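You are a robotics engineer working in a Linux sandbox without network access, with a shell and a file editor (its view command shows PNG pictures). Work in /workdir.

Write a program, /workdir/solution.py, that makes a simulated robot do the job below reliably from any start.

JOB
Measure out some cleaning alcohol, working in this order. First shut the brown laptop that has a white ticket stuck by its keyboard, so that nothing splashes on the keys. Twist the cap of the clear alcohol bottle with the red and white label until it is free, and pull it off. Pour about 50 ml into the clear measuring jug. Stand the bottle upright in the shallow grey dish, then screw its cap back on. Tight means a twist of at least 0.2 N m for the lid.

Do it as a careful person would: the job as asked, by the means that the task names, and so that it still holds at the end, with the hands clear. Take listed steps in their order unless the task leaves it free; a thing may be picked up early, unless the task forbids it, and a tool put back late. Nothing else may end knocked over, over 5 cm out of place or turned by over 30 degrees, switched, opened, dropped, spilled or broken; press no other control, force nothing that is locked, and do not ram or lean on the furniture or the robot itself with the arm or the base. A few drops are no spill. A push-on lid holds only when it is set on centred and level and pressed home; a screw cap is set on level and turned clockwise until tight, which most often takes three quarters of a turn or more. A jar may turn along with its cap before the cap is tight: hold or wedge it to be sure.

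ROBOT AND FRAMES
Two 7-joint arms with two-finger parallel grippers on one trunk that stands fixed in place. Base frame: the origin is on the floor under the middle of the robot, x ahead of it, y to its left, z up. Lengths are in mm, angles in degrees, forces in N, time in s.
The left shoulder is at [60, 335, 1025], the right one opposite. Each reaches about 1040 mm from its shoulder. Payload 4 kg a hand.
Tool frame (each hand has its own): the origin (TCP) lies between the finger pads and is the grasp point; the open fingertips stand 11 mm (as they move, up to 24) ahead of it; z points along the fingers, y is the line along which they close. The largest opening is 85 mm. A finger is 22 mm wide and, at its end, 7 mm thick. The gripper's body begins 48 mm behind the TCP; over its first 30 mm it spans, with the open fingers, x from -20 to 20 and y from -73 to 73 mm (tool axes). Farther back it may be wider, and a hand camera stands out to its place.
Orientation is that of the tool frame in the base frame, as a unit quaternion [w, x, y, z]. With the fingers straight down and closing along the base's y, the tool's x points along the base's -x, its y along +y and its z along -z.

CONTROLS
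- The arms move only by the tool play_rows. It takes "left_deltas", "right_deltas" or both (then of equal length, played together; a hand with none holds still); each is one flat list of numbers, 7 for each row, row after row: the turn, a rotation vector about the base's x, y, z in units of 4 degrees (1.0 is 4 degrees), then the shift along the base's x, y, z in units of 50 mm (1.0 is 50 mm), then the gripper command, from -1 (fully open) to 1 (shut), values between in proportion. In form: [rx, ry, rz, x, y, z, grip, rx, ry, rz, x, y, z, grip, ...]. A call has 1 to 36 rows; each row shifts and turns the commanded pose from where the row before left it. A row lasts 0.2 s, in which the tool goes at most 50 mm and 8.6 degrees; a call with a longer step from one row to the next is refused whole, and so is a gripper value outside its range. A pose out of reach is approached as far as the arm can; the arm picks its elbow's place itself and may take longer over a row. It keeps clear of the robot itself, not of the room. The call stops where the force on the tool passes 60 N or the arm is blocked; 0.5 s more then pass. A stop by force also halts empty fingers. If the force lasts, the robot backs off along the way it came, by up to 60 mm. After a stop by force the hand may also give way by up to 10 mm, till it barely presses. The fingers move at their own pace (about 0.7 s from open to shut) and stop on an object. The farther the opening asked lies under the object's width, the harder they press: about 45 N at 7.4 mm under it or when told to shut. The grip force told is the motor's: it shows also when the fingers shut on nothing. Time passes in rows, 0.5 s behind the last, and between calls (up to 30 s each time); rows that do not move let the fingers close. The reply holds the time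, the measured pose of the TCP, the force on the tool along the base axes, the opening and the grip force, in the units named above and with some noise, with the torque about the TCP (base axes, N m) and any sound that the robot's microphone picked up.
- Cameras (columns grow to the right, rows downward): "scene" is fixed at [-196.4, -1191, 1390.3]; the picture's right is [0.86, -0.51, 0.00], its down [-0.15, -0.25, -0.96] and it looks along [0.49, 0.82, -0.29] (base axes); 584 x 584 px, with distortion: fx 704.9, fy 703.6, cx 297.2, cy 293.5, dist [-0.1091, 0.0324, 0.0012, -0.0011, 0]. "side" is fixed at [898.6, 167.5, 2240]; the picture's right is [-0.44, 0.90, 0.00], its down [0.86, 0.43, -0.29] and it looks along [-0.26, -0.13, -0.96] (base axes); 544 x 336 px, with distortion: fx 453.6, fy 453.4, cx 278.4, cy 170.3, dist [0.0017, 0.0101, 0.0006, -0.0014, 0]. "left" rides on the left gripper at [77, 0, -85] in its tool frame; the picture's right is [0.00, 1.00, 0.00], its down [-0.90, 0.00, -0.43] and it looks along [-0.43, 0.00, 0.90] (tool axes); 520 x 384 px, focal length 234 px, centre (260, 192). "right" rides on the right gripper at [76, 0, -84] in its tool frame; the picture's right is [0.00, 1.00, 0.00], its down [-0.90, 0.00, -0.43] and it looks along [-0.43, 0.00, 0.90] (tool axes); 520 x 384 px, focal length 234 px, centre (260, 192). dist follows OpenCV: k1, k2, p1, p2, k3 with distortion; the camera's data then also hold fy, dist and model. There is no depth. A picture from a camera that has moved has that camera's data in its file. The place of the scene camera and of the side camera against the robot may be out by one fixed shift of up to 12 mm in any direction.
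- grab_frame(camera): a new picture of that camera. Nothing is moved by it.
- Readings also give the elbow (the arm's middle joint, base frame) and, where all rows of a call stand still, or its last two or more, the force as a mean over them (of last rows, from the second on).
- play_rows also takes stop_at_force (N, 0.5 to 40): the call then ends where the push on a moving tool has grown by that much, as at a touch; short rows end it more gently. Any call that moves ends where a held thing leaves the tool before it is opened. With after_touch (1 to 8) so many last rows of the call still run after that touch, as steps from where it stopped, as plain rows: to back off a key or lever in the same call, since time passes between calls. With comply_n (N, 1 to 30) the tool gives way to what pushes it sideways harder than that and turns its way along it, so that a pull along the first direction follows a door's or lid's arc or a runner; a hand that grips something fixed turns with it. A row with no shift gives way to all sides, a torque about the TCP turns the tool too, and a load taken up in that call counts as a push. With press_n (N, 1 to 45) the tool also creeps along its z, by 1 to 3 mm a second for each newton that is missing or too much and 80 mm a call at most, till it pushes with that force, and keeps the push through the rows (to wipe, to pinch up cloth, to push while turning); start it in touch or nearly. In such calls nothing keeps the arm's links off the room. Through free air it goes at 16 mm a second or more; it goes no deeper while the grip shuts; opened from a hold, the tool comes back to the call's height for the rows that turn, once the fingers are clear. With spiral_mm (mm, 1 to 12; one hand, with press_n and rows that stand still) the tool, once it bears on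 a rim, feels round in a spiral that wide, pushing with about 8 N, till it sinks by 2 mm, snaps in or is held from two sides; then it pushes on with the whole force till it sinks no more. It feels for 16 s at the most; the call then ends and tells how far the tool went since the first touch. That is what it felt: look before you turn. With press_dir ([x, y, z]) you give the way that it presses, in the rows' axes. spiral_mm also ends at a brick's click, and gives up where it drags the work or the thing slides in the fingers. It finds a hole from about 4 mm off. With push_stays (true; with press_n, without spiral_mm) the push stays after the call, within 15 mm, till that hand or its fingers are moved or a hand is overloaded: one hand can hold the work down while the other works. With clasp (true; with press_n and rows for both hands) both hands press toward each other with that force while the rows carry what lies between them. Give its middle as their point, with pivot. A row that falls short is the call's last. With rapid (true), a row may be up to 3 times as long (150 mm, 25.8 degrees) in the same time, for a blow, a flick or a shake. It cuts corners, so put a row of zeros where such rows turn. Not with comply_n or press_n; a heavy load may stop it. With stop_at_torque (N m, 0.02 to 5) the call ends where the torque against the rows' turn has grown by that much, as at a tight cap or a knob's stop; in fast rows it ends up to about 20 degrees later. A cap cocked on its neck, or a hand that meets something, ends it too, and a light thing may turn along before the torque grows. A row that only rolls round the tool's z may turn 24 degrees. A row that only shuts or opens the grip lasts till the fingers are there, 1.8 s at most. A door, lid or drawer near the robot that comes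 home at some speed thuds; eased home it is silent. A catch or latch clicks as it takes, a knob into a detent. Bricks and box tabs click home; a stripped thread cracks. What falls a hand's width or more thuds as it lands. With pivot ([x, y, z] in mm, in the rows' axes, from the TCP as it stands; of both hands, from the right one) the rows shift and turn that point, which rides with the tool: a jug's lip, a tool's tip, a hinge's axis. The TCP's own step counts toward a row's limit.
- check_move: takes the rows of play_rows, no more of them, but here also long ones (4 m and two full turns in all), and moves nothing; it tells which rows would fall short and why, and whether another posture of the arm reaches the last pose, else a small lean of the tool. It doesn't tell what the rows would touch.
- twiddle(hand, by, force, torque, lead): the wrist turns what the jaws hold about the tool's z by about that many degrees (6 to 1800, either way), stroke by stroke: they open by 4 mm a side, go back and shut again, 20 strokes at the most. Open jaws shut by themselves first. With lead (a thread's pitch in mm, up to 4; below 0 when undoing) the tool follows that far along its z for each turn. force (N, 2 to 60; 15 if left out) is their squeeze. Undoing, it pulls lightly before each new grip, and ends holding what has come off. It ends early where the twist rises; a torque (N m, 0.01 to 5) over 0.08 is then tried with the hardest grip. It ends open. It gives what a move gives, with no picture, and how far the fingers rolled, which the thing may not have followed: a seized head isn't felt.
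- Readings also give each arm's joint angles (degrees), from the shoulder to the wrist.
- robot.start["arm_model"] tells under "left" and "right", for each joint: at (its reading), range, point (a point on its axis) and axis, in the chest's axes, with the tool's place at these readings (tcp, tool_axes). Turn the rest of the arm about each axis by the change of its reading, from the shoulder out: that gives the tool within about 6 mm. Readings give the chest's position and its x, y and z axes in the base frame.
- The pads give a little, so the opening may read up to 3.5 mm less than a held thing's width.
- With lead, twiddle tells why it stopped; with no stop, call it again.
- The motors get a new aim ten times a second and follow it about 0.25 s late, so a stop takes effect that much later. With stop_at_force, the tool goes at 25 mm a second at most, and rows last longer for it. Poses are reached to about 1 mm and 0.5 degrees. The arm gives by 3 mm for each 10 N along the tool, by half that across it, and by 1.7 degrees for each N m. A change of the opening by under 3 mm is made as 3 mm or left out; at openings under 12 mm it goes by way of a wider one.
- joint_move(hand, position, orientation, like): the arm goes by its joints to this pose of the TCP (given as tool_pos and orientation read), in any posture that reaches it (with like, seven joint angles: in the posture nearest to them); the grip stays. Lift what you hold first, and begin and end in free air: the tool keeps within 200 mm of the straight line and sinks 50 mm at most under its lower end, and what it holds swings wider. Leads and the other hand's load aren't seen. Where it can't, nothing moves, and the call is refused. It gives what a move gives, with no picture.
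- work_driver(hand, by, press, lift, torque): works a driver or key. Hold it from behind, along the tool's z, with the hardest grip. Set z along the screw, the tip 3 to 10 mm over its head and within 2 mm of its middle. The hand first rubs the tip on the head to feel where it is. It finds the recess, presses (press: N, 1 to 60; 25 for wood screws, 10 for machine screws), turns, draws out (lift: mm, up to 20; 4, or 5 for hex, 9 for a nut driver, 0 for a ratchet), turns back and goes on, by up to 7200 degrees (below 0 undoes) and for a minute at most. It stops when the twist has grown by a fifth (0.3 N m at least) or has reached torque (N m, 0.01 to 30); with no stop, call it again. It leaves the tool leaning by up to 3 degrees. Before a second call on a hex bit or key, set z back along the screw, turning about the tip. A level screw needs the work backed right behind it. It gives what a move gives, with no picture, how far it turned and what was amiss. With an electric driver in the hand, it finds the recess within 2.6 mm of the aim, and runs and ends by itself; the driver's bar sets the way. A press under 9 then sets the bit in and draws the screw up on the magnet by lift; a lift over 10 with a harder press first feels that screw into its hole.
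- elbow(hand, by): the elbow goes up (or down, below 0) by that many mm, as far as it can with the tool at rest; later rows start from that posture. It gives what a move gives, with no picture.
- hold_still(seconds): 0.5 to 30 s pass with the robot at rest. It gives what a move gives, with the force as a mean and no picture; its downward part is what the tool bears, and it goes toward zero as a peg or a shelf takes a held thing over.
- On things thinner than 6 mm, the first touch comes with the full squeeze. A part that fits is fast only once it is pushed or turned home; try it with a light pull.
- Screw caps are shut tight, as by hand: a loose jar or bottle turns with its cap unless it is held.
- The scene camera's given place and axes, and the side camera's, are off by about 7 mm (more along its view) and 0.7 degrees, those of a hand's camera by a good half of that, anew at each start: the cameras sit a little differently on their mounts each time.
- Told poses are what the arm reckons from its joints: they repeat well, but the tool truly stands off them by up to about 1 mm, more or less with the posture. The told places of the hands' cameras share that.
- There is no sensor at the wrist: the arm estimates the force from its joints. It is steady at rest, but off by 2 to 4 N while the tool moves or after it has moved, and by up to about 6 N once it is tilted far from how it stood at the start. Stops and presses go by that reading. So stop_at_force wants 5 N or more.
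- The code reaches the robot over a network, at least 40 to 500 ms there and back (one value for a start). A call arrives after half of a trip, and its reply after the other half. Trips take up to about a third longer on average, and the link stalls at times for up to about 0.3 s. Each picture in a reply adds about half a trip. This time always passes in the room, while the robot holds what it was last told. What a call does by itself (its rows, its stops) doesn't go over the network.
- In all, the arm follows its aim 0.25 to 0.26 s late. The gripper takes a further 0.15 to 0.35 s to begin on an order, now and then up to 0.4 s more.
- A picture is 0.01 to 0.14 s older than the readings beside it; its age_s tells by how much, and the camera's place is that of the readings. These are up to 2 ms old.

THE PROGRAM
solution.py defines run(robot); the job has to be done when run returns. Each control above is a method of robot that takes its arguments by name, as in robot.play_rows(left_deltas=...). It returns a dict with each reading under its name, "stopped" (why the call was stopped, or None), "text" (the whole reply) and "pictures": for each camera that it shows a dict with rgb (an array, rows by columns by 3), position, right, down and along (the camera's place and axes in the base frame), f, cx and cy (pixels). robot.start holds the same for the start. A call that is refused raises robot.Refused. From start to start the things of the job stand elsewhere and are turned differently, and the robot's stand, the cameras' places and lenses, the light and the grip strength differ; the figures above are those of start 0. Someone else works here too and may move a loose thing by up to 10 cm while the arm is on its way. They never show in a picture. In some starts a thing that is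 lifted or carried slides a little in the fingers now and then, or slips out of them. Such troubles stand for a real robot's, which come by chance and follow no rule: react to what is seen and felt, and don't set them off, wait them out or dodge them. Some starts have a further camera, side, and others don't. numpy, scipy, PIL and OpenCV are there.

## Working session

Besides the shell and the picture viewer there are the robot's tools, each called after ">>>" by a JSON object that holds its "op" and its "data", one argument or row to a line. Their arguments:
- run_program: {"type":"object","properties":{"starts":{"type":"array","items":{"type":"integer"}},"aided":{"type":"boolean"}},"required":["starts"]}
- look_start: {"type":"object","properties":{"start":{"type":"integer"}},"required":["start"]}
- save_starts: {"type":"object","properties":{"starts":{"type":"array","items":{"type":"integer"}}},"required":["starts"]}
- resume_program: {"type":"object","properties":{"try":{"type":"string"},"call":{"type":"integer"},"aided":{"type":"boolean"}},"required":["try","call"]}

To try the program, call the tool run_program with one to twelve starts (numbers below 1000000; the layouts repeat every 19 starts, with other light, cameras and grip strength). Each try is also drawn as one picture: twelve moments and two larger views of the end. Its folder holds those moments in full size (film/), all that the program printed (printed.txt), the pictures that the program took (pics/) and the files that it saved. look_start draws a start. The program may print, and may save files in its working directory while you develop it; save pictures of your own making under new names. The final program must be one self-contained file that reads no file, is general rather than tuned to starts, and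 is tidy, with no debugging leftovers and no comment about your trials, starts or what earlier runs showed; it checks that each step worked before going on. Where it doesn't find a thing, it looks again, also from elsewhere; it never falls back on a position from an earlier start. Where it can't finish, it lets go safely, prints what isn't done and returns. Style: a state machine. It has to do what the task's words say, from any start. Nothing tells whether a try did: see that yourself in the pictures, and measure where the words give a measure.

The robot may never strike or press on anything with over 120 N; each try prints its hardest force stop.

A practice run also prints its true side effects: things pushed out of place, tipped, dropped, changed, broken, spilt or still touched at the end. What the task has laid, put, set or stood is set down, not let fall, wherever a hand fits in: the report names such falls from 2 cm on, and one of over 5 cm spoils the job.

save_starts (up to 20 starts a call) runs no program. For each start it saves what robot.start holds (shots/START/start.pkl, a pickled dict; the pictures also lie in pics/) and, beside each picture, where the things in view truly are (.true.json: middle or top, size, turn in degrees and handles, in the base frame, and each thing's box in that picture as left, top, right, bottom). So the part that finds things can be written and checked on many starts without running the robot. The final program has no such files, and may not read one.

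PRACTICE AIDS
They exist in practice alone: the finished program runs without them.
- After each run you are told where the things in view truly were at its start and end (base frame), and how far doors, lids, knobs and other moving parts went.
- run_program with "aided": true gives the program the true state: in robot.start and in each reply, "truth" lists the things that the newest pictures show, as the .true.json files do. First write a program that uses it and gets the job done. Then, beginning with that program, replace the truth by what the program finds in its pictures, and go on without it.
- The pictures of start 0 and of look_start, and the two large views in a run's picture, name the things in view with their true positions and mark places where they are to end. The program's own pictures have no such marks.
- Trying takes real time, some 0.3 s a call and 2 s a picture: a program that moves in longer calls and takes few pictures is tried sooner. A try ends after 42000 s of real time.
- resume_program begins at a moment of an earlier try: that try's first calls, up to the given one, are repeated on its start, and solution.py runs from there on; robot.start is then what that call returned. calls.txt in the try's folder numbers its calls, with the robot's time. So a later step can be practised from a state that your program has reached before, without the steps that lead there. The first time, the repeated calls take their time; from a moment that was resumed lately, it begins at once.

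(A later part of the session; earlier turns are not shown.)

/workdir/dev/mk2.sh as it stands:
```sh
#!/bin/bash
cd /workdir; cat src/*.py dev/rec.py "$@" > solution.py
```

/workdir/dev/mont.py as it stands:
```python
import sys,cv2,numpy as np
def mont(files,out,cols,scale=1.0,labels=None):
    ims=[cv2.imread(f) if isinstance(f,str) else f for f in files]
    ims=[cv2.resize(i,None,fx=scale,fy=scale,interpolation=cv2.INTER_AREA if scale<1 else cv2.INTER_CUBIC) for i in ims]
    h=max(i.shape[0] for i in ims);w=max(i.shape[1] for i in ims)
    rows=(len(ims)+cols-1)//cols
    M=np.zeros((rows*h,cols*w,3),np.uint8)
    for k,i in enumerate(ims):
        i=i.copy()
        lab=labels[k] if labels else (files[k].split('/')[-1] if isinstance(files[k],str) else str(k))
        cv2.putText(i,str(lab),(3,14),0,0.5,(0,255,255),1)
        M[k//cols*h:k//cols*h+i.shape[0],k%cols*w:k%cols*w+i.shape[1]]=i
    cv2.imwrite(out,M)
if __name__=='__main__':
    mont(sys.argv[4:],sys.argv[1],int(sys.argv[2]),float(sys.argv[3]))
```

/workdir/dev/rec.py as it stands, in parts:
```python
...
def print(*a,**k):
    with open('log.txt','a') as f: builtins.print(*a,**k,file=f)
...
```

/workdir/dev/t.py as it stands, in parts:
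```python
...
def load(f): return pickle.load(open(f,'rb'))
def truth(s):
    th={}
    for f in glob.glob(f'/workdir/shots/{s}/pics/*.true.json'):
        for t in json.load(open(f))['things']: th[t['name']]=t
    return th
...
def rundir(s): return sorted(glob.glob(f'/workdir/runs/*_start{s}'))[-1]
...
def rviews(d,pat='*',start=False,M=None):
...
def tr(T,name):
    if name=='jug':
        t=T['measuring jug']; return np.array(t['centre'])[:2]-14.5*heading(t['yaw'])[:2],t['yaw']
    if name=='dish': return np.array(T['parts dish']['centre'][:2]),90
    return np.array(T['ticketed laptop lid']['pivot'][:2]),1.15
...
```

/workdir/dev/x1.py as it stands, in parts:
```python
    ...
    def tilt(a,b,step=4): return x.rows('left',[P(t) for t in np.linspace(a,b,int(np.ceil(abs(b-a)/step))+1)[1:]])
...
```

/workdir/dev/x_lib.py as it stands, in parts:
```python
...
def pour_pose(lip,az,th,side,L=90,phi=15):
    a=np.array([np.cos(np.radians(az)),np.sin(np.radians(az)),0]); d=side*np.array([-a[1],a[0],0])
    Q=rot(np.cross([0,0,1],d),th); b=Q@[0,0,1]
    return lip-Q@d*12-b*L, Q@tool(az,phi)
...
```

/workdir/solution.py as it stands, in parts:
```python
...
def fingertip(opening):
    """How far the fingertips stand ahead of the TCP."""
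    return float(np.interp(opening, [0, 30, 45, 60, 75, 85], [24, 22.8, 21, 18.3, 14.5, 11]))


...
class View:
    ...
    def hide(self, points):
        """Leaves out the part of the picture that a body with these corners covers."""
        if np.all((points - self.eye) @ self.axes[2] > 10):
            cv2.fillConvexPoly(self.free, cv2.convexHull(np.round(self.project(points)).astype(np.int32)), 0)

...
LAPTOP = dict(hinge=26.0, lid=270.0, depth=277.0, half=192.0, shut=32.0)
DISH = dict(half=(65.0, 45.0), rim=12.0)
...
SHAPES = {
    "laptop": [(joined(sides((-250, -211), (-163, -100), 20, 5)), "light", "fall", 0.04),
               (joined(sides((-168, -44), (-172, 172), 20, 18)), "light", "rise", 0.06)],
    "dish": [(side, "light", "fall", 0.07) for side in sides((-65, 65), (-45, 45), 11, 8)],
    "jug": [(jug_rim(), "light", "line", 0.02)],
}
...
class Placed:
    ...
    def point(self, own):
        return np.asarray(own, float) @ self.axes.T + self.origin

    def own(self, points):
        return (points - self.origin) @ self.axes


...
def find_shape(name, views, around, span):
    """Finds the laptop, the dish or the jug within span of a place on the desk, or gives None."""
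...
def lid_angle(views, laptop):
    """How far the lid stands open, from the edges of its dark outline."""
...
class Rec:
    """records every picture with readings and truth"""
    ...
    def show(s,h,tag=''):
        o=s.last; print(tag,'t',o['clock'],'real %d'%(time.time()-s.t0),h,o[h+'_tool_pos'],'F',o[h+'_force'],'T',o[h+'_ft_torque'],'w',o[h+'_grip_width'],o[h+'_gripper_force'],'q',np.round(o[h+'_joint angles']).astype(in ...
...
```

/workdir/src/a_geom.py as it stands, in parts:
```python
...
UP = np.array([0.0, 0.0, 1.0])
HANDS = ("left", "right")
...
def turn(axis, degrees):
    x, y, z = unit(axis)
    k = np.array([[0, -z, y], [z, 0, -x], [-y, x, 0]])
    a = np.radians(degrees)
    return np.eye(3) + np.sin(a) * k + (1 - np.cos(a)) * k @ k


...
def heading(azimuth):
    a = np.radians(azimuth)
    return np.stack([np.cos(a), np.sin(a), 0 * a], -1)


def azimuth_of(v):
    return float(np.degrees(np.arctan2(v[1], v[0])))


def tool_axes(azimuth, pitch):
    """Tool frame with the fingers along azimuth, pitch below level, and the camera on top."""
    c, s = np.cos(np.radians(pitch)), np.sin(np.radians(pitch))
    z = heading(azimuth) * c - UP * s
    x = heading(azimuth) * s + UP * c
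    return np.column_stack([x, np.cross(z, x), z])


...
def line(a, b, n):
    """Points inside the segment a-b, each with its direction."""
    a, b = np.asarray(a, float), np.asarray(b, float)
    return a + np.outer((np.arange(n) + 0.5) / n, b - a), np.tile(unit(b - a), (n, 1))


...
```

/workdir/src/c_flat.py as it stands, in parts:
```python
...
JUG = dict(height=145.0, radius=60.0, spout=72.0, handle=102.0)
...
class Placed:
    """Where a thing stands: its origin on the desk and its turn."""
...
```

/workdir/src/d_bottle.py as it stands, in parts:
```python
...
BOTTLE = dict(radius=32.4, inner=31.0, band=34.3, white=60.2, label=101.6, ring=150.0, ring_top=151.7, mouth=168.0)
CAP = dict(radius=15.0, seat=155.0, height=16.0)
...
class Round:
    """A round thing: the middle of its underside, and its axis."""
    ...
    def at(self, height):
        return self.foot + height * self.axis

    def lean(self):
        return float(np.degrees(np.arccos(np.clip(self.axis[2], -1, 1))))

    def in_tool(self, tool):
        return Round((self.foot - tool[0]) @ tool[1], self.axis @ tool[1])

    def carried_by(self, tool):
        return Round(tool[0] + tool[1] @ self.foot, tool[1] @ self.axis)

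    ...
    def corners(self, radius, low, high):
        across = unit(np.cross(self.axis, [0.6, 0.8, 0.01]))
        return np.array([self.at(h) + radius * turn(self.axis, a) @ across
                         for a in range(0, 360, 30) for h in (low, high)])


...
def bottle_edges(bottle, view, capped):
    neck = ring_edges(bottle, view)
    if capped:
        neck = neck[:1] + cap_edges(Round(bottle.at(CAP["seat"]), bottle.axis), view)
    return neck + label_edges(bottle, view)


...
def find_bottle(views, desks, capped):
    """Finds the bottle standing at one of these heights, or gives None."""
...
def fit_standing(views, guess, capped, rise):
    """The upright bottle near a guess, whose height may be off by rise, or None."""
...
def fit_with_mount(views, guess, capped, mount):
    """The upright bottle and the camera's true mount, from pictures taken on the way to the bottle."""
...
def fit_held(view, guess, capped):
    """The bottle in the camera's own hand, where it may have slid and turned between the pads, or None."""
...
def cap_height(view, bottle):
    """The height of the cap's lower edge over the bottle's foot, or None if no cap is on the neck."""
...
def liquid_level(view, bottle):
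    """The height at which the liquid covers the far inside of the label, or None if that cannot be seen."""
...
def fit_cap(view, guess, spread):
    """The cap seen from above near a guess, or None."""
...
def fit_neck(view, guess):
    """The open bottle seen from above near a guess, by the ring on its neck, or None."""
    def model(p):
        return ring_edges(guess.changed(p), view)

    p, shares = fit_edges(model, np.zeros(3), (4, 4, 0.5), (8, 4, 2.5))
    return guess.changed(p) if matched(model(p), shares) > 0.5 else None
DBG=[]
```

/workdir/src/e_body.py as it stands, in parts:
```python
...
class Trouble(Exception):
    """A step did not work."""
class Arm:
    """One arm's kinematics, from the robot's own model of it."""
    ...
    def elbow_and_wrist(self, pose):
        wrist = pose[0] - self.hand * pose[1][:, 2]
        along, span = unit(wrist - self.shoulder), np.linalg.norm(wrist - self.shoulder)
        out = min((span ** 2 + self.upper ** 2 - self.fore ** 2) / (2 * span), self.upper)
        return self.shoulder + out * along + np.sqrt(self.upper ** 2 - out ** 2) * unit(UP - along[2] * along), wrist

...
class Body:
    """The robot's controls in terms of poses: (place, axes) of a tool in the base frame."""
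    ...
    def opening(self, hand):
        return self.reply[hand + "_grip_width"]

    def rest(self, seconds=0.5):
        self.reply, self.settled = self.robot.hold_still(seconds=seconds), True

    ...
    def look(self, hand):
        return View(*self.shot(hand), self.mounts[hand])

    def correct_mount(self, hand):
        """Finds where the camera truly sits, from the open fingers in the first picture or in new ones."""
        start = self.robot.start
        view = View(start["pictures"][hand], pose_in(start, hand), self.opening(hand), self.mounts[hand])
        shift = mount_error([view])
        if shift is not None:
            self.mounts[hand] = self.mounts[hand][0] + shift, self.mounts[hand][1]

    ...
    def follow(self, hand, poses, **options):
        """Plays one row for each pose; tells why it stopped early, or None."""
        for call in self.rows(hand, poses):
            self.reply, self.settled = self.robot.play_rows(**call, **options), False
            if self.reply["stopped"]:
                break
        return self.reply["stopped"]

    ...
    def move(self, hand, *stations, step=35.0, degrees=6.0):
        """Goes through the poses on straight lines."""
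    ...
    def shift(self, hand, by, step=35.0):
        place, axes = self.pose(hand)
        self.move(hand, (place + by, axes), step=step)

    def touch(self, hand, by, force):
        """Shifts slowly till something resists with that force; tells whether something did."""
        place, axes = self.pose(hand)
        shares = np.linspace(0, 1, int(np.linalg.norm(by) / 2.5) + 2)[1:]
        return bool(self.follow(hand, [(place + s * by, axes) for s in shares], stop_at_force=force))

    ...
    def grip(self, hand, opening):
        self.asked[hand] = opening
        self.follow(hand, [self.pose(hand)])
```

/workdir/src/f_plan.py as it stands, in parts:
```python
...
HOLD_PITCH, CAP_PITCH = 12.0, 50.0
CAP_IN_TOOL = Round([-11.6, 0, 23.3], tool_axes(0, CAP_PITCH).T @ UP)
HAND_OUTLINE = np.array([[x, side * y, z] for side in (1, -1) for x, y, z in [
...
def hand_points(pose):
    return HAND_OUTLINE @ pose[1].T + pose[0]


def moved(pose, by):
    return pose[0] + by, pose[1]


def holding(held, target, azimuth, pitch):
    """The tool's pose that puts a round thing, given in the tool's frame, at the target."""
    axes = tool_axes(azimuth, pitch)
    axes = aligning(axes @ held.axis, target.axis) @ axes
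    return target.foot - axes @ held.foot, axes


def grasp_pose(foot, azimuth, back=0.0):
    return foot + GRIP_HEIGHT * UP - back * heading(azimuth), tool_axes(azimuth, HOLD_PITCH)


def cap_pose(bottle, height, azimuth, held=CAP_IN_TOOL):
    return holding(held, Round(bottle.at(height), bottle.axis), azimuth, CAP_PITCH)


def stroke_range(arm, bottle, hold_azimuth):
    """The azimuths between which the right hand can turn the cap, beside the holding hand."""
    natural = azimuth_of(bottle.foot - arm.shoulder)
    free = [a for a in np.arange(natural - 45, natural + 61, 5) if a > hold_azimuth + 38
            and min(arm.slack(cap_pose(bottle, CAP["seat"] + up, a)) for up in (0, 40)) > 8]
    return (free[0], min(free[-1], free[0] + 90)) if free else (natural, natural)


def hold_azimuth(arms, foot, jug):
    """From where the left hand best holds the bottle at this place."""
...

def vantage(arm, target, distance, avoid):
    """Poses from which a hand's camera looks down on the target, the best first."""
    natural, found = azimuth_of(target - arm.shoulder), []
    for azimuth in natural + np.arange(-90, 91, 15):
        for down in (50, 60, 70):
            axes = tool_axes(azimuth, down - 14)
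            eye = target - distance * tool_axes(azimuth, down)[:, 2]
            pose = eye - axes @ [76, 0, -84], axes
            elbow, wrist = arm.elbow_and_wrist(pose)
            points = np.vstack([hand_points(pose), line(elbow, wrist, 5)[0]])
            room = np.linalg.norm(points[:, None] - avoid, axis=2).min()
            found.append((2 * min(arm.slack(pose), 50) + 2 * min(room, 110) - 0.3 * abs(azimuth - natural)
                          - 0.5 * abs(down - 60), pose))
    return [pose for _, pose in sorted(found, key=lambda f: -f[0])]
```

```bash
cd /workdir; python3 - <<'E'
import re
p='src/d_bottle.py'; s=open(p).read()
s=re.sub(r'\n    DBG\.append\(.*\)','',s).replace('DBG=[]\n','').replace('DBG=[]','')
open(p,'w').write(s)
p='src/f_plan.py'; s=open(p).read()
a=s.index('def vantage')
s=s[:a]+'''def pour_pose(held, jug, azimuth, tilt):
    """The left tool's pose at a tilt. It turns about a point from which the lip ends over the jug's middle
    while the lower knuckle stays over the rim."""
    upright = holding(held, Round((0, 0, 0)), azimuth, HOLD_PITCH)
    level = turn(heading(azimuth), 90) @ upright[1]
    lip = held.carried_by((np.zeros(3), level)).at(BOTTLE["mouth"]) + LIP_SHORT * heading(azimuth - 90)
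    over = RIM_ROOM - hand_points((np.zeros(3), level))[:, 2].min()
    place = jug.origin - lip * [1, 1, 0] + (JUG["height"] + max(over, upright[0][2])) * UP
    return place, turn(heading(azimuth), tilt) @ upright[1]


def pour_azimuth(arm, held, jug):
    """From where the left hand best pours into the jug."""
    natural = azimuth_of(jug.origin - arm.shoulder)

    def merit(azimuth):
        slack = min(arm.slack(pour_pose(held, jug, azimuth, tilt)) for tilt in (0, 50, 100))
        return min(slack, 40) - 0.3 * abs(azimuth - natural)

    return max(natural + np.arange(-40, 41, 4), key=merit)


def vantages(arm, target, avoid):
    """Poses, the best first, in which the right hand keeps the cap level and looks past it at a place on the desk."""
    natural = azimuth_of(target - arm.shoulder)

    def posed(azimuth):
        return target + WATCH_HEIGHT * UP - WATCH_BACK * heading(azimuth), tool_axes(azimuth, CAP_PITCH)

    def merit(azimuth):
        room = np.linalg.norm(arm_points(arm, posed(azimuth))[:, None] - avoid, axis=2).min()
        return 2 * min(arm.slack(posed(azimuth)), 50) + 2 * min(room, 130) - 0.3 * abs(azimuth - natural - 20)

    return [posed(azimuth) for azimuth in sorted(natural + np.arange(-30, 101, 13), key=merit, reverse=True)]
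'''
s=s.replace('''def moved(pose, by):''','''def arm_points(arm, pose):
    return np.vstack([hand_points(pose), line(*arm.elbow_and_wrist(pose), 5)[0]])


def moved(pose, by):''')
s=s.replace('''CAP_IN_TOOL =''','''LIP_SHORT, RIM_ROOM = 20.0, 10.0
WATCH_HEIGHT, WATCH_BACK = 300.0, 195.0
CAP_IN_TOOL =''',1)
open(p,'w').write(s)
E
cat > /tmp/pl.py <<'E'
exec(open('/workdir/dev/t.py').read())
st=load(rundir(100)+'/start.pkl'); B=Body.__new__(Body)
HELD=Round(tool_axes(0,12).T@(-80*UP),tool_axes(0,12).T@UP)
for s in range(100,119):
    d=rundir(s); st=load(d+'/start.pkl'); T=load(sorted(glob.glob(d+'/0*.pkl'))[-1])['truth']
    arms={h:Arm(st['arm_model'][h],np.array(st['chest position'])) for h in HANDS}
    xy,yaw=tr(T,'jug'); jug=Placed(*xy,760,yaw); dish=np.append(tr(T,'dish')[0],762); foot=np.append(T['alcohol bottle']['centre'][:2],760)
    az=pour_azimuth(arms['left'],HELD,jug); P=[pour_pose(HELD,jug,az,t) for t in (0,45,90)]
    av=np.vstack([arm_points(arms['left'],p) for p in P]+[HELD.carried_by(p).corners(32,0,168) for p in P])
    v=vantages(arms['right'],jug.origin,av)[0]
    room=np.linalg.norm(arm_points(arms['right'],v)[:,None]-av,axis=2).min()
    a2=hold_azimuth(arms,dish,jug); g=moved(grasp_pose(dish,a2,130),50*UP)
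    av2=np.vstack([arm_points(arms['left'],g),HELD.carried_by(g).corners(32,0,168)])
    v2=vantages(arms['right'],dish,av2)[0]; room2=np.linalg.norm(arm_points(arms['right'],v2)[:,None]-av2,axis=2).min()
    pts=np.vstack([hand_points(grasp_pose(dish,a2,b)) for b in (0,130)])
    print(s,'b',foot[:2].round(),'j',xy.round(),'az %d slack %d'%(az,min(arms['left'].slack(p) for p in P)),'z %d'%P[0][0][2],'| v az %d sl %d room %d'%(azimuth_of(v[1][:,2]),arms['right'].slack(v),room),'| d',dish[:2],'az',a2,'sl %d'%arms['left'].slack(grasp_pose(dish,a2)),'jugroom %d'%(np.linalg.norm((pts-jug.origin)[:,:2],axis=1).min()-102),np.round(stroke_range(arms['right'],Round(dish),a2)),'v az %d sl %d room %d'%(azimuth_of(v2[1][:,2]),arms['right'].slack(v2),room2))
E
python3 /tmp/pl.py
```

```text
100 b [683. -60.] j [ 688. -309.] az -45 slack 123 z 988 | v az 23 sl 141 room 147 | d [ 800. -120.] az -70.0 sl 59 jugroom 74 [-29.  61.] v az 37 sl 217 room 211
101 b [546. -43.] j [ 708. -333.] az -45 slack 92 z 988 | v az 21 sl 154 room 142 | d [800. -70.] az -70.0 sl 69 jugroom 136 [-26.  64.] v az 41 sl 204 room 217
102 b [698. -58.] j [ 546. -145.] az -44 slack 115 z 988 | v az 42 sl 81 room 172 | d [ 800. -120.] az -70.0 sl 59 jugroom 74 [-29.  61.] v az 37 sl 217 room 211
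103 b [493.  25.] j [ 574. -192.] az -45 slack 150 z 988 | v az 37 sl 87 room 167 | d [750. -20.] az -70.0 sl 125 jugroom 98 [-21.  69.] v az 46 sl 227 room 225
104 b [ 650. -240.] j [ 541. -409.] az -56 slack 137 z 988 | v az 12 sl 67 room 147 | d [ 750. -220.] az -70.0 sl 72 jugroom 135 [-31.  59.] v az 31 sl 191 room 200
105 b [579.  -6.] j [ 797. -415.] az -37 slack -16 z 988 | v az 28 sl 178 room 139 | d [ 850. -120.] az -65.0 sl 31 jugroom 158 [-25.  60.] v az 36 sl 177 room 201
106 b [558.  60.] j [ 514. -232.] az -51 slack 145 z 988 | v az 34 sl 60 room 170 | d [750. -20.] az -70.0 sl 125 jugroom 169 [-21.  69.] v az 46 sl 227 room 225
107 b [ 566. -236.] j [ 542. -431.] az -57 slack 119 z 988 | v az 10 sl 69 room 143 | d [ 700. -220.] az -70.0 sl 117 jugroom 116 [-30.  60.] v az 31 sl 156 room 201
108 b [ 581. -114.] j [ 658. -277.] az -45 slack 166 z 988 | v az 27 sl 124 room 154 | d [ 850. -170.] az -60.0 sl 35 jugroom 50 [-19.  61.] v az 33 sl 187 room 186
109 b [ 406. -120.] j [ 418. -459.] az -65 slack 152 z 988 | v az 15 sl 93 room 166 | d [ 650. -220.] az -70.0 sl 160 jugroom 185 [-29.  61.] v az 32 sl 125 room 202
110 b [ 547. -258.] j [ 565. -453.] az -57 slack 88 z 988 | v az 8 sl 81 room 138 | d [ 700. -220.] az -70.0 sl 117 jugroom 123 [-30.  60.] v az 31 sl 156 room 201
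111 b [461. 152.] j [ 560. -245.] az -49 slack 168 z 988 | v az 31 sl 75 room 165 | d [700. -70.] az -70.0 sl 165 jugroom 77 [-23.  67.] v az 44 sl 185 room 222
112 b [571. -67.] j [ 717. -445.] az -41 slack 15 z 988 | v az 25 sl 204 room 141 | d [ 800. -170.] az -70.0 sl 44 jugroom 145 [-28.  62.] v az 34 sl 226 room 205
113 b [503. -83.] j [ 622. -462.] az -54 slack 49 z 988 | v az 8 sl 110 room 134 | d [ 750. -170.] az -70.0 sl 91 jugroom 174 [-32.  58.] v az 35 sl 198 room 207
114 b [456. 124.] j [ 464. -415.] az -61 slack 171 z 988 | v az 10 sl 48 room 152 | d [ 700. -120.] az -70.0 sl 153 jugroom 230 [-27.  63.] v az 40 sl 173 room 215
115 b [ 686. -186.] j [ 589. -395.] az -53 slack 122 z 988 | v az 15 sl 86 room 146 | d [ 850. -220.] az -55.0 sl 30 jugroom 143 [-12.  58.] v az 29 sl 194 room 171
116 b [457.  56.] j [ 510. -408.] az -58 slack 154 z 988 | v az 12 sl 58 room 150 | d [ 700. -170.] az -70.0 sl 136 jugroom 157 [-31.  59.] v az 36 sl 163 room 208
117 b [466. 130.] j [ 569. -279.] az -50 slack 187 z 988 | v az 27 sl 77 room 163 | d [750. -20.] az -70.0 sl 125 jugroom 168 [-21.  69.] v az 46 sl 227 room 225
118 b [ 562. -100.] j [ 576. -438.] az -56 slack 94 z 988 | v az 10 sl 84 room 140 | d [ 750. -170.] az -70.0 sl 91 jugroom 173 [-32.  58.] v az 35 sl 198 room 207
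```

```bash
cd /workdir; python3 - <<'E'
p='src/f_plan.py'; s=open(p).read()
a=s.index('def pour_pose'); b=s.index('def vantages')
s=s[:a]+'''def pour_pose(held, aim, azimuth, tilt):
    """The left tool's pose at a tilt. It turns about a point from which the stream falls on the aim
    while the lower knuckle stays over the jug's rim."""
    upright = holding(held, Round((0, 0, 0)), azimuth, HOLD_PITCH)
    level = np.zeros(3), turn(heading(azimuth), 90) @ upright[1]
    stream = held.carried_by(level).at(BOTTLE["mouth"]) + STREAM_THROW * heading(azimuth - 90)
    over = max(-hand_points(level)[:, 2].min(), upright[0][2]) + RIM_ROOM
    return aim - stream * [1, 1, 0] + (JUG["height"] + over) * UP, turn(heading(azimuth), tilt) @ upright[1]


def pour_plan(arm, held, jug):
    """The aim on the jug's floor, as near its middle as the arm reaches, and the left hand's azimuth."""
    natural = azimuth_of(jug.origin - arm.shoulder)

    def slack(aim, azimuth):
        return min(arm.slack(pour_pose(held, aim, azimuth, tilt)) for tilt in (0, 50, 95))

    for nearer in range(0, 29, 4):
        aim = jug.origin - nearer * heading(natural)
        azimuth = max(natural + np.arange(-20, 31, 2), key=lambda a: min(slack(aim, a), 40) - 0.1 * abs(a - natural))
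        if slack(aim, azimuth) > 10:
            break
    if slack(aim, azimuth) < -2:
        raise Trouble("the jug is out of reach")
    return aim, azimuth


'''+s[b:]
s=s.replace("LIP_SHORT, RIM_ROOM = 20.0, 10.0","STREAM_THROW, RIM_ROOM = 20.0, 10.0")
open(p,'w').write(s)

p='src/e_body.py'; s=open(p).read()
s=s.replace('''        """Finds where the camera truly sits, from the open fingers in the first picture or in new ones."""''','''        """Finds where the camera truly sits, from the open fingers in the first picture."""''')
open(p,'w').write(s)
E
cat > src/g_job.py <<'E'


# ---------------------------------------------------------------- the job

SURVEY = [[("left", (370, 260, 1150), 0, 36), ("right", (380, -400, 1130), 15, 42), ("right", (430, -130, 1130), -10, 44)],
          [("left", (440, 380, 1180), -25, 45), ("right", (450, -330, 1160), -15, 55)],
          [("left", (380, 150, 1200), 5, 60), ("right", (330, -520, 1200), 35, 45), ("right", (350, -200, 1200), 20, 60)]]
BOTTLE_GRIP, CAP_GRIP, CAP_RELEASE = 52.0, 22.0, 44.0
LEAD = 3.5
WANTED_ML, ML_PER_MM = 50.0, np.pi * BOTTLE["inner"] ** 2 / 1000
# The tilt at which the bottle runs out down to a level.
LEVELS, TILTS = (20, 45, 58, 72, 100), (96.5, 90, 87, 84, 78)


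def apart(a, b):
    return float(np.linalg.norm((a - b)[:2]))


class Job:
    """A state machine: each state is a method that does one step, checks it, and names the next state."""

    def __init__(self, robot):
        self.body = Body(robot)
        self.arms = self.body.arms
        self.things = dict.fromkeys(SHAPES)
        self.desk = self.bottle = self.lid = None
        self.held = self.held_cap = None
        self.capped = True
        self.full = self.level = None
        self.tilt_error = 0.0

    # -- finding things

    def survey(self):
        body, views = self.body, []
        for hand in HANDS:
            body.correct_mount(hand)
        for number, stations in enumerate(SURVEY):
            for index, (hand, place, azimuth, pitch) in enumerate(stations):
                go = body.swing if number == 0 and index < 2 else body.move
                go(hand, (np.array(place, float), tool_axes(azimuth, pitch)))
                views.append(body.look(hand))
            self.bottle = self.bottle or find_bottle(views, np.arange(600, 950, 12), True)
            if self.bottle is None:
                continue
            self.desk = self.bottle.foot[2]
            for view in views:
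                hide_bottle(view, self.bottle)
            for name, middle in (("laptop", (800, 200)), ("dish", (650, -100)), ("jug", (650, -200))):
                self.things[name] = self.things[name] or find_shape(name, views, np.array([*middle, self.desk]), 450)
            if all(self.things.values()):
                self.lid = lid_angle(views, self.things["laptop"])
                return "shut_lid"
        raise Trouble("not everything was found")

    def look_past_cap(self):
        """A picture of the right camera without the cap, the left hand and the bottle."""
        view, left = self.body.look("right"), self.body.pose("left")
        if self.held_cap:
            view.hide(self.held_cap.carried_by(view.tool).corners(CAP["radius"] + 2, 0, CAP["height"]))
        hide_bottle(view, self.held.carried_by(left) if self.held else self.bottle)
        view.hide(hand_points(left))
        return view

    def spot(self, name):
        """Looks at the jug or the dish from where the right hand is; tells how far it has moved, or None."""
        before = self.things[name].origin
        found = find_shape(name, [self.look_past_cap()], np.append(before[:2], self.desk), 130)
        self.things[name] = found or self.things[name]
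        return found and apart(found.origin, before)

    def watch(self, name, left_poses):
        """Takes the right hand to where it sees the jug or the dish, out of the way of these poses of the left."""
        body = self.body
        avoid = np.vstack([np.vstack([arm_points(self.arms["left"], pose),
                                      self.held.carried_by(pose).corners(BOTTLE["radius"], 0, BOTTLE["mouth"])])
                           for pose in left_poses])
        for pose in vantages(self.arms["right"], np.append(self.things[name].origin[:2], self.desk), avoid)[:3]:
            place, axes = body.pose("right")
            body.move("right", (np.append(place[:2], pose[0][2]), axes), pose)
            if self.spot(name) is not None:
                return
        raise Trouble(f"the {name} was not found")

    # -- the laptop

    def shut_lid(self):
        body, laptop = self.body, self.things["laptop"]
        side = 60 if laptop.own(self.bottle.foot)[1] < 100 else -90

        def on_lid(angle):
            c, s = np.cos(np.radians(angle)), np.sin(np.radians(angle))
            r = LAPTOP["lid"] - np.interp(angle, [45, 88], [35, 15])
            tip = laptop.point([-r * c + 5 * s, side, LAPTOP["hinge"] + r * s + 5 * c])
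            axes = tool_axes(laptop.yaw, np.interp(angle, [0, 45, 90], [78, 48, 45]))
            return tip - fingertip(0) * axes[:, 2], axes

        start = on_lid(self.lid + 18)
        body.asked["left"] = 0.0
        body.move("left", moved(start, [-60, 0, 100]), moved(start, 60 * UP), start)
        if body.follow("left", [on_lid(a) for a in np.arange(self.lid + 16, 5, -2)]):
            raise Trouble("the lid does not move")
        body.touch("left", -45 * UP, 15)
        place, axes = body.pose("left")
        gap = (place + fingertip(0) * axes[:, 2])[2] - self.desk - LAPTOP["shut"]
        body.asked["left"] = 85.0
        body.shift("left", 220 * UP)
        if gap > 12 or find_shape("laptop", [body.look("left")], laptop.origin, 30):
            raise Trouble("the lid is not shut")
        return "take_bottle"

    # -- the bottle

    def take_bottle(self):
        body, views = self.body, []
        self.azimuth = hold_azimuth(self.arms, self.bottle.foot, self.things["jug"])
        for back, up, step, allowed in ((130, 170, 35, 25), (130, 0, 35, 15), (60, 0, 20, 8), (0, 0, 15, 8)):
            body.move("left", moved(grasp_pose(self.bottle.foot, self.azimuth, back), up * UP), step=step)
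            views.append(body.look("left"))
            seen = find_bottle(views[-1:], [self.desk], self.capped)
            if seen is None:
                raise Trouble("the bottle is not where it was")
            off, self.bottle = apart(seen.foot, self.bottle.foot), seen
            if off > allowed:
                body.shift("left", (back - 130) * heading(self.azimuth))
                body.shift("left", (170 - up) * UP)
                return "take_bottle"
            if 1 < len(views) < 4:
                self.bottle = fit_standing(views[-2:], seen, self.capped, 4) or seen
                self.desk = self.bottle.foot[2]
        seen, body.mounts["left"] = fit_with_mount(views[1:], self.bottle, self.capped, body.mounts["left"])
        self.bottle = seen or self.bottle
        self.desk = self.bottle.foot[2]
        view = self.grip_bottle()
        self.seat = cap_height(view, self.held.carried_by(view.tool))
        self.full = self.level = liquid_level(view, self.held.carried_by(view.tool))
        return "uncap"

    def grip_bottle(self):
        body = self.body
        body.move("left", grasp_pose(self.bottle.foot, self.azimuth), step=5)
        body.grip("left", BOTTLE_GRIP)
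        self.held = self.bottle.in_tool(body.pose("left"))
        return self.check_bottle()

    def check_bottle(self):
        """Measures how the bottle sits in the left hand; gives the picture."""
        view = self.body.look("left")
        seen = fit_held(view, self.held.carried_by(view.tool), self.capped)
        if seen is None or abs(self.body.opening("left") - 2 * BOTTLE["radius"] + 4) > 6:
            raise Trouble("the bottle is not in the hand")
        self.held = seen.in_tool(view.tool)
        return view

    def carry(self, foot, azimuth):
        """Takes the bottle upright over everything on the desk to a place."""
        here = self.held.carried_by(self.body.pose("left")).foot
        facing = azimuth_of(self.body.pose("left")[1][:, 2])
        high = max(self.desk + JUG["height"] + RIM_ROOM, here[2], foot[2])
        self.body.move("left", holding(self.held, Round([*here[:2], high]), facing, HOLD_PITCH),
                       holding(self.held, Round([*foot[:2], high]), azimuth, HOLD_PITCH),
                       holding(self.held, Round(foot), azimuth, HOLD_PITCH), step=20, degrees=4)
        return self.check_bottle()

    # -- the cap

    def seen_cap_height(self):
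        view = self.check_bottle()
        return cap_height(view, self.held.carried_by(view.tool))

    def check_cap(self):
        """Measures how the cap sits in the right hand; gives the picture."""
        view = self.body.look("right")
        seen = fit_cap(view, self.held_cap.carried_by(view.tool), (3, 3, 3))
        if seen is None or self.body.opening("right") < 2 * CAP["radius"] - 5:
            raise Trouble("the cap is not in the hand")
        self.held_cap = seen.in_tool(view.tool)
        return view

    def stroke(self, axis, height, first, last, step, lead=0.0, **options):
        """Swings the right hand round the neck from one azimuth to another."""
        angles = np.linspace(first, last, int(abs(last - first) / step) + 2)[1:]
        return self.body.follow("right", [cap_pose(axis, height + lead * (a - first) / 360, a) for a in angles], **options)

    def uncap(self):
        body = self.body
        low, high = stroke_range(self.arms["right"], self.bottle, self.azimuth)
        height = self.seat
        body.move("right", cap_pose(self.bottle, height + 110, (low + high) / 2), cap_pose(self.bottle, height + 40, low))
        cap = fit_cap(body.look("right"), Round(self.bottle.at(height)), (4, 4, 0.5))
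        axis = Round(cap.at(-height)) if cap else self.bottle
        body.asked["right"] = CAP_RELEASE
        for turned in np.arange(high - low, 1100, high - low):
            body.move("right", cap_pose(axis, height, low), step=12)
            body.grip("right", CAP_GRIP)
            self.stroke(axis, height, low, high, 5, LEAD)
            height = self.seen_cap_height() or height
            if turned >= 350 or height > self.seat + 3.4:
                gripped = body.pose("right")
                if not body.touch("right", 8 * UP, 8):
                    self.held_cap = Round(axis.at(height)).in_tool(gripped)
                    body.touch("right", 20 * UP, 10)
                    body.shift("right", 30 * UP, step=15)
                    self.capped = False
                    self.check_cap()
                    return "go_to_jug"
                body.move("right", gripped)
            body.grip("right", CAP_RELEASE)
            self.stroke(axis, height, high, low, 7)
        raise Trouble("the cap does not come free")

    # -- pouring

    def go_to_jug(self):
        body = self.body
        aim, azimuth = pour_plan(self.arms["left"], self.held, self.things["jug"])
        self.watch("jug", [body.pose("left")] + [pour_pose(self.held, aim, azimuth, tilt) for tilt in (0, 45, 90)])
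        self.aim, self.azimuth = pour_plan(self.arms["left"], self.held, self.things["jug"])
        self.carry(self.held.carried_by(pour_pose(self.held, self.aim, self.azimuth, 0)).foot, self.azimuth)
        return "pour"

    def tilt(self, first, last, step):
        return [pour_pose(self.held, self.aim, self.azimuth, tilt)
                for tilt in np.linspace(first, last, int(np.ceil(abs(last - first) / step)) + 1)[1:]]

    def pour(self):
        body = self.body
        body.move("left", pour_pose(self.held, self.aim, self.azimuth, 0), step=10)
        body.follow("left", self.tilt(0, 50, 5))
        off = self.spot("jug")
        if off is None or off > 8:
            body.follow("left", self.tilt(50, 0, 5))
            return "go_to_jug"
        wanted = self.full - (WANTED_ML - 2) / ML_PER_MM
        last = np.interp(wanted, LEVELS, TILTS) + self.tilt_error
        first = np.interp(self.level, LEVELS, TILTS) + self.tilt_error - 4
        rising = self.tilt(50, first, 5) + self.tilt(first, last, 1.5)
        body.follow("left", rising + rising[-1:] * 22 + self.tilt(last, last - 8, 3) + self.tilt(last - 8, 0, 6))
        self.tilted = last
        return "measure"

    def measure(self):
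        self.body.rest(1.5)
        view = self.check_bottle()
        self.level = liquid_level(view, self.held.carried_by(view.tool))
        if self.level is None or (self.full - self.level) * ML_PER_MM > WANTED_ML - 6:
            return "go_to_dish"
        self.tilt_error = self.tilted - np.interp(self.level, LEVELS, TILTS)
        return "pour"

    # -- the dish

    def go_to_dish(self):
        dish = np.append(self.things["dish"].origin[:2], self.desk)
        self.azimuth = hold_azimuth(self.arms, dish, self.things["jug"])
        self.carry(dish - 130 * heading(self.azimuth) + 55 * UP, self.azimuth)
        self.watch("dish", [self.body.pose("left"), grasp_pose(dish, self.azimuth)])
        if apart(self.things["dish"].origin, dish) > 25:
            return "go_to_dish"
        return "stand_bottle"

    def stand_bottle(self):
        body, dish = self.body, self.things["dish"].origin
        body.move("left", holding(self.held, Round(dish + 55 * UP), self.azimuth, HOLD_PITCH), step=20)
        self.check_bottle()
        body.move("left", holding(self.held, Round(dish + 22 * UP), self.azimuth, HOLD_PITCH), step=10)
        if (self.spot("dish") or 0) > 8:
            return "go_to_dish"
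        body.touch("left", -28 * UP, 6)
        foot = self.held.carried_by(body.pose("left")).foot
        if foot[2] > self.desk + DISH["rim"] - 3:
            return "go_to_dish"
        body.grip("left", 85.0)
        self.bottle = fit_standing([body.look("left")], Round(foot), self.capped, 1.5)
        if self.bottle is None:
            raise Trouble("the bottle does not stand")
        self.grip_bottle()
        self.spot("dish")
        return "set_cap"

    def set_cap(self):
        body = self.body
        low, high = stroke_range(self.arms["right"], self.bottle, self.azimuth)

        def over(axis, height):
            return holding(self.held_cap, Round(axis.at(height)), high, CAP_PITCH)

        beside = moved(over(self.bottle, BOTTLE["mouth"] + 15), -50 * heading(high))
        body.move("right", moved(beside, 70 * UP), beside)
        view = self.check_cap()
        view.hide(self.held_cap.carried_by(view.tool).corners(CAP["radius"] + 2, 0, CAP["height"]))
        self.neck = fit_neck(view, self.bottle) or self.bottle
        body.move("right", over(self.neck, BOTTLE["mouth"] + 15), over(self.neck, BOTTLE["mouth"] + 4), step=12)
        body.touch("right", -18 * UP, 6)
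        self.height = self.held_cap.carried_by(body.pose("right")).foot[2] - self.bottle.foot[2]
        self.capped = True
        self.seen_cap_height()
        body.grip("right", CAP_RELEASE)
        self.held_cap = None
        self.height = self.seen_cap_height()
        return "tighten"

    def tighten(self):
        body = self.body
        low, high = stroke_range(self.arms["right"], self.bottle, self.azimuth)
        height = self.height
        for turned in np.arange(high - low, 640, high - low):
            body.move("right", cap_pose(self.neck, height, high), step=12)
            body.grip("right", CAP_GRIP)
            stopped = self.stroke(self.neck, height - 0.5, high, low, 4, LEAD, stop_at_torque=0.6)
            reached = azimuth_of(body.pose("right")[1][:, 2])
            height = self.seen_cap_height() or height
            body.grip("right", CAP_RELEASE)
            if stopped and height < self.seat + 0.5:
                break
            self.stroke(self.neck, height, reached, high, 7)
        return "let_go"

    def let_go(self):
        body = self.body
        body.shift("right", 120 * UP, step=20)
        body.grip("left", 85.0)
        body.shift("left", -130 * heading(self.azimuth), step=20)
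        self.held = None
        body.shift("left", 150 * UP)
        return "done"
E
cat >> src/d_bottle.py <<'E'


def hide_bottle(view, bottle):
    view.hide(bottle.corners(BOTTLE["radius"] + 4, 0, BOTTLE["label"]))
    view.hide(bottle.corners(CAP["radius"] + 4, BOTTLE["label"], CAP["seat"] + CAP["height"]))
E
cat > dev/log.py <<'E'
def _fmt(o):
    if isinstance(o,Round): return 'R%s lean %.1f'%(o.foot,o.lean())
    if isinstance(o,Placed): return 'P%s %.0f'%(o.origin[:2],o.yaw)
    if isinstance(o,tuple): return _fmt(o[0])
    if isinstance(o,(float,np.floating)): return '%.1f'%o
    return str(o)
REC=[None]
def _logged(name):
    f=globals()[name]
    def g(*a,**k):
        t=time.time(); o=f(*a,**k); r=REC[0]; ex=''
        T=r.truth
        try:
            if isinstance(o,Round) or name=='fit_with_mount':
                b=o[0] if isinstance(o,tuple) else o
                if name=='fit_cap': ex='err %s'%(b.at(8)-T['lid']['centre'])+' intool %s'%b.in_tool(a[0].tool).foot
                else: ex='err %s'%(b.at(84)-T['alcohol bottle']['centre'])+(' intool %s'%b.in_tool(a[0].tool).foot if name=='fit_held' else '')
            if isinstance(o,Placed) and a[0]=='jug': ex='err %s'%(o.origin[:2]-np.array(T['measuring jug']['centre'][:2])+14.5*heading(T['measuring jug']['yaw'])[:2])
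            if isinstance(o,Placed) and a[0]=='dish': ex='err %s'%(o.origin[:2]-T['parts dish']['centre'][:2])
        except Exception: pass
        print('  #%d'%r.n,name,a[0] if name=='find_shape' else '',_fmt(o),ex); return o
    globals()[name]=g
for _n in 'find_bottle fit_standing fit_with_mount fit_held cap_height liquid_level fit_cap fit_neck find_shape lid_angle'.split(): _logged(_n)
E
cat > dev/x4.py <<'E'
class Dry(Job):
    def pour(self):
        self.body.move("left", pour_pose(self.held, self.aim, self.azimuth, 0), step=10)
        self.body.follow("left", self.tilt(0, 40, 5))
        off=self.spot("jug")
        self.body.follow("left", self.tilt(40, 0, 5))
        if off is None or off>8: return "go_to_jug"
        self.check_bottle()
        return "go_to_dish"
    def stroke(self,*a,**k):
        o=Job.stroke(self,*a,**k)
        if self.body.asked['right']<30: REC[0].show('right','   stroke az %.0f'%azimuth_of(self.body.pose("right")[1][:, 2])); REC[0].show('left','   ')
        return o
def run(robot):
    r=REC[0]=Rec(robot); j=Dry(r); state='survey'; n=0
    try:
      while state!='done' and n<25:
        r.tag=state; state=getattr(j,state)(); n+=1
        print('>',r.tag,'t',r.last['clock'],'real %d'%(time.time()-r.t0))
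    except Exception: print(traceback.format_exc()[-900:])
E
dev/mk2.sh dev/log.py dev/x4.py; python3 -c "import ast;ast.parse(open('solution.py').read())"; python3 -m pyflakes solution.py 2>&1 | head
```

```text
python3.13: No module named pyflakes
```

>>> {"op": "run_program", "data": {
  "starts": [124,125,126,127],
  "aided": true
}}

```text
start 124: the program ran to its end; ended at 78 s after 28 calls; force stops 0; side effects: none; picture: runs/012_start124/film.png
truly, at the start (base frame, mm): ticketed laptop lid middle [909.0, 244.0, 914.0], turned to 70.0 degrees (shut 0.0, open 112.0); alcohol bottle middle [579.0, -6.0, 844.0], turned -59.0 degrees; measuring jug middle [797.0, -401.0, 832.0], turned 89.0 degrees; parts dish middle [850.0, -120.0, 766.0], turned 90.0 degrees; lid middle [579.0, -6.0, 923.0], turned -59.0 degrees
truly, at the end (base frame, mm): ticketed laptop lid middle [818.0, 242.0, 786.0], turned to -0.0 degrees (shut 0.0, open 112.0); alcohol bottle middle [579.0, -6.0, 844.0], turned -59.0 degrees; measuring jug middle [797.0, -401.0, 832.0], turned 89.0 degrees; parts dish middle [850.0, -120.0, 766.0], turned 90.0 degrees; lid middle [579.0, -6.0, 923.0], turned -59.0 degrees; ticketed laptop middle [820.0, 242.0, 770.0], turned -89.0 degrees; charger lead middle [901.0, -297.0, 763.0]
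truly, parts that move: ticketed laptop lid turns from 0 (shut) to 112 (open) degrees: 70 at the start, -0 to 70 on the way, -0 at the end; right desk top drawer slides from 0 (shut) to 430 (open) mm: 0 at the start, 0 to 0 on the way, 0 at the end; right desk second drawer slides from 0 (shut) to 430 (open) mm: 0 at the start, 0 to 0 on the way, 0 at the end

start 125: the program ran to its end; ended at 72 s after 28 calls; force stops 0; side effects: none; picture: runs/012_start125/film.png
truly, at the start (base frame, mm): ticketed laptop lid middle [809.0, 344.0, 914.0], turned to 70.0 degrees (shut 0.0, open 112.0); alcohol bottle middle [558.0, 60.0, 844.0], turned 36.0 degrees; measuring jug middle [516.0, -218.0, 832.0], turned 83.0 degrees; parts dish middle [750.0, -20.0, 766.0], turned 90.0 degrees; lid middle [558.0, 60.0, 923.0], turned 36.0 degrees
truly, at the end (base frame, mm): ticketed laptop lid middle [718.0, 342.0, 786.0], turned to -0.0 degrees (shut 0.0, open 112.0); alcohol bottle middle [558.0, 60.0, 844.0], turned 36.0 degrees; measuring jug middle [516.0, -218.0, 832.0], turned 83.0 degrees; parts dish middle [750.0, -20.0, 766.0], turned 90.0 degrees; lid middle [558.0, 60.0, 923.0], turned 36.0 degrees; ticketed laptop middle [720.0, 342.0, 770.0], turned -89.0 degrees; charger lead middle [799.0, -200.0, 763.0]; mains lead middle [902.0, -120.0, 772.0]
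truly, parts that move: ticketed laptop lid turns from 0 (shut) to 112 (open) degrees: 70 at the start, -0 to 70 on the way, -0 at the end; ticketed laptop power button slides from 0 (shut) to 2 (open) mm: -0 at the start, -0 to -0 on the way, -0 at the end; ticketed laptop test button slides from 0 (shut) to 2 (open) mm: -0 at the start, -0 to -0 on the way, -0 at the end; right desk top drawer slides from 0 (shut) to 430 (open) mm: 0 at the start, 0 to 0 on the way, 0 at the end; right desk second drawer slides from 0 (shut) to 430 (open) mm: 0 at the start, 0 to 0 on the way, 0 at the end

start 126: the program ran to its end; ended at 70 s after 28 calls; force stops 0; side effects: none; picture: runs/012_start126/film.png
truly, at the start (base frame, mm): ticketed laptop lid middle [759.0, 144.0, 914.0], turned to 70.0 degrees (shut 0.0, open 112.0); alcohol bottle middle [566.0, -236.0, 844.0], turned -95.0 degrees; measuring jug middle [548.0, -444.0, 832.0], turned -65.0 degrees; parts dish middle [700.0, -220.0, 766.0], turned 90.0 degrees; lid middle [566.0, -236.0, 923.0], turned -95.0 degrees; computer mouse middle [588.0, 599.0, 777.0], turned -80.0 degrees
truly, at the end (base frame, mm): ticketed laptop lid middle [668.0, 142.0, 786.0], turned to -0.0 degrees (shut 0.0, open 112.0); alcohol bottle middle [566.0, -236.0, 844.0], turned -95.0 degrees; measuring jug middle [548.0, -444.0, 832.0], turned -65.0 degrees; parts dish middle [700.0, -220.0, 766.0], turned 90.0 degrees; lid middle [566.0, -236.0, 923.0], turned -95.0 degrees; charger lead middle [749.0, -400.0, 763.0]; mains lead middle [852.0, -320.0, 772.0]; laptop charger middle [800.0, -500.0, 775.0], turned 0.0 degrees; ticketed laptop middle [670.0, 142.0, 770.0], turned -89.0 degrees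; loose mains plug middle [964.0, -341.0, 767.0], turned -33.0 degrees; charger tip middle [939.0, -460.0, 765.0], turned 11.0 degrees
truly, parts that move: ticketed laptop lid turns from 0 (shut) to 112 (open) degrees: 70 at the start, -0 to 70 on the way, -0 at the end; ticketed laptop power button slides from 0 (shut) to 2 (open) mm: -0 at the start, -0 to -0 on the way, -0 at the end; ticketed laptop test button slides from 0 (shut) to 2 (open) mm: -0 at the start, -0 to -0 on the way, -0 at the end; right desk top drawer slides from 0 (shut) to 430 (open) mm: 0 at the start, 0 to 0 on the way, 0 at the end; right desk second drawer slides from 0 (shut) to 430 (open) mm: 0 at the start, 0 to 0 on the way, 0 at the end

start 127: the program ran to its end; ended at 85 s after 28 calls; force stops 0; side effects: none; picture: runs/012_start127/film.png
truly, at the start (base frame, mm): ticketed laptop lid middle [909.0, 194.0, 914.0], turned to 70.0 degrees (shut 0.0, open 112.0); alcohol bottle middle [581.0, -114.0, 844.0], turned 44.0 degrees; measuring jug middle [654.0, -291.0, 832.0], turned -108.0 degrees; parts dish middle [850.0, -170.0, 766.0], turned 90.0 degrees; lid middle [581.0, -114.0, 923.0], turned 44.0 degrees
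truly, at the end (base frame, mm): ticketed laptop lid middle [818.0, 192.0, 786.0], turned to -0.0 degrees (shut 0.0, open 112.0); alcohol bottle middle [581.0, -114.0, 844.0], turned 44.0 degrees; measuring jug middle [654.0, -291.0, 832.0], turned -108.0 degrees; parts dish middle [850.0, -170.0, 766.0], turned 90.0 degrees; lid middle [581.0, -114.0, 923.0], turned 44.0 degrees; ticketed laptop middle [820.0, 192.0, 770.0], turned -89.0 degrees; charger lead middle [899.0, -350.0, 763.0]
truly, parts that move: ticketed laptop lid turns from 0 (shut) to 112 (open) degrees: 70 at the start, -0 to 70 on the way, -0 at the end; ticketed laptop power button slides from 0 (shut) to 2 (open) mm: -0 at the start, -0 to -0 on the way, -0 at the end; ticketed laptop test button slides from 0 (shut) to 2 (open) mm: -0 at the start, -0 to -0 on the way, -0 at the end; right desk top drawer slides from 0 (shut) to 430 (open) mm: 0 at the start, 0 to 0 on the way, 0 at the end; right desk second drawer slides from 0 (shut) to 430 (open) mm: 0 at the start, 0 to 0 on the way, 0 at the end
```

```bash
cd /workdir; for s in 124 125; do cat runs/012_start$s/log.txt; done; grep -h -A0 'Trouble:\|Error' runs/012_*/log.txt; cat > /tmp/a.py <<'E'
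exec(open('/workdir/dev/t.py').read())
ims=[]
for s in (124,125,126):
    V=rviews(rundir(s),'*take*')
    for v in V[-2:]:
        b=Round(np.append(v.truth['alcohol bottle']['centre'][:2],760))
        ims.append(show(v,bottle_edges(b,v,True),1,0.8,mask=True))
mont(ims,'view/m.png',3,1)
E
python3 /tmp/a.py
```

```text
  #3 find_bottle  R[580.3  -6.6 759.4] lean 0.0 err [ 1.3 -0.6 -0.6]
  #3 find_shape laptop P[955.7 244.4] 1 
  #3 find_shape dish P[ 852.7 -120.8] 90 err [ 2.7 -0.8]
  #3 find_shape jug P[ 799.  -419.2] 85 err [ 2.3 -3.7]
  #3 lid_angle  70.0 
> survey t 20.0 real 71
   [play_rows] stopped in row 15 (left hand): force
  #4 find_shape laptop None 
> shut_lid t 56.9 real 171
  #5 find_bottle  R[578.7  -4.4 761.1] lean 0.0 err [-0.3  1.6  1.1]
  #6 find_bottle  R[580.   -6.2 759.1] lean 0.0 err [ 1.  -0.2 -0.9]
  #6 fit_standing  R[579.6  -5.9 759.3] lean 0.0 err [ 0.6  0.1 -0.7]
  #7 find_bottle  R[579.4  -5.7 760. ] lean 0.0 err [ 0.4  0.3 -0. ]
  #7 fit_standing  R[579.6  -5.9 759.6] lean 0.0 err [ 0.6  0.1 -0.4]
  #8 find_bottle  None 
Traceback (most recent call last):
  File "solution.py", line 1274, in run
    r.tag=state; state=getattr(j,state)(); n+=1
                       ~~~~~~~~~~~~~~~~^^
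  File "solution.py", line 1000, in take_bottle
    raise Trouble("the bottle is not where it was")
<run_path>.Trouble: the bottle is not where it was

  #3 find_bottle  R[554.3  59.9 763.7] lean 0.0 err [-3.7 -0.1  3.7]
  #3 find_shape laptop P[850.1 344.8] 1 
  #3 find_shape dish P[745.9 -17.2] 90 err [-4.1  2.8]
  #3 find_shape jug P[ 512.1 -231.4] 86 err [-2.1  1. ]
  #3 lid_angle  70.0 
> survey t 17.9 real 67
   [play_rows] stopped in row 17 (left hand): force
  #4 find_shape laptop None 
> shut_lid t 53.4 real 162
  #5 find_bottle  R[556.6  60.5 762.1] lean 0.0 err [-1.4  0.5  2.1]
  #6 find_bottle  R[556.8  58.7 759.9] lean 0.0 err [-1.2 -1.3 -0.1]
  #6 fit_standing  R[557.   58.7 759.9] lean 0.0 err [-1.  -1.3 -0.1]
  #7 find_bottle  R[556.9  59.4 760.2] lean 0.0 err [-1.1 -0.6  0.2]
  #7 fit_standing  R[556.9  59.2 760.1] lean 0.0 err [-1.1 -0.8  0.1]
  #8 find_bottle  None 
Traceback (most recent call last):
  File "solution.py", line 1274, in run
    r.tag=state; state=getattr(j,state)(); n+=1
                       ~~~~~~~~~~~~~~~~^^
  File "solution.py", line 1000, in take_bottle
    raise Trouble("the bottle is not where it was")
<run_path>.Trouble: the bottle is not where it was

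<run_path>.Trouble: the bottle is not where it was
--
<run_path>.Trouble: the bottle is not where it was
--
<run_path>.Trouble: the bottle is not where it was
--
<run_path>.Trouble: the bottle is not where it was
```

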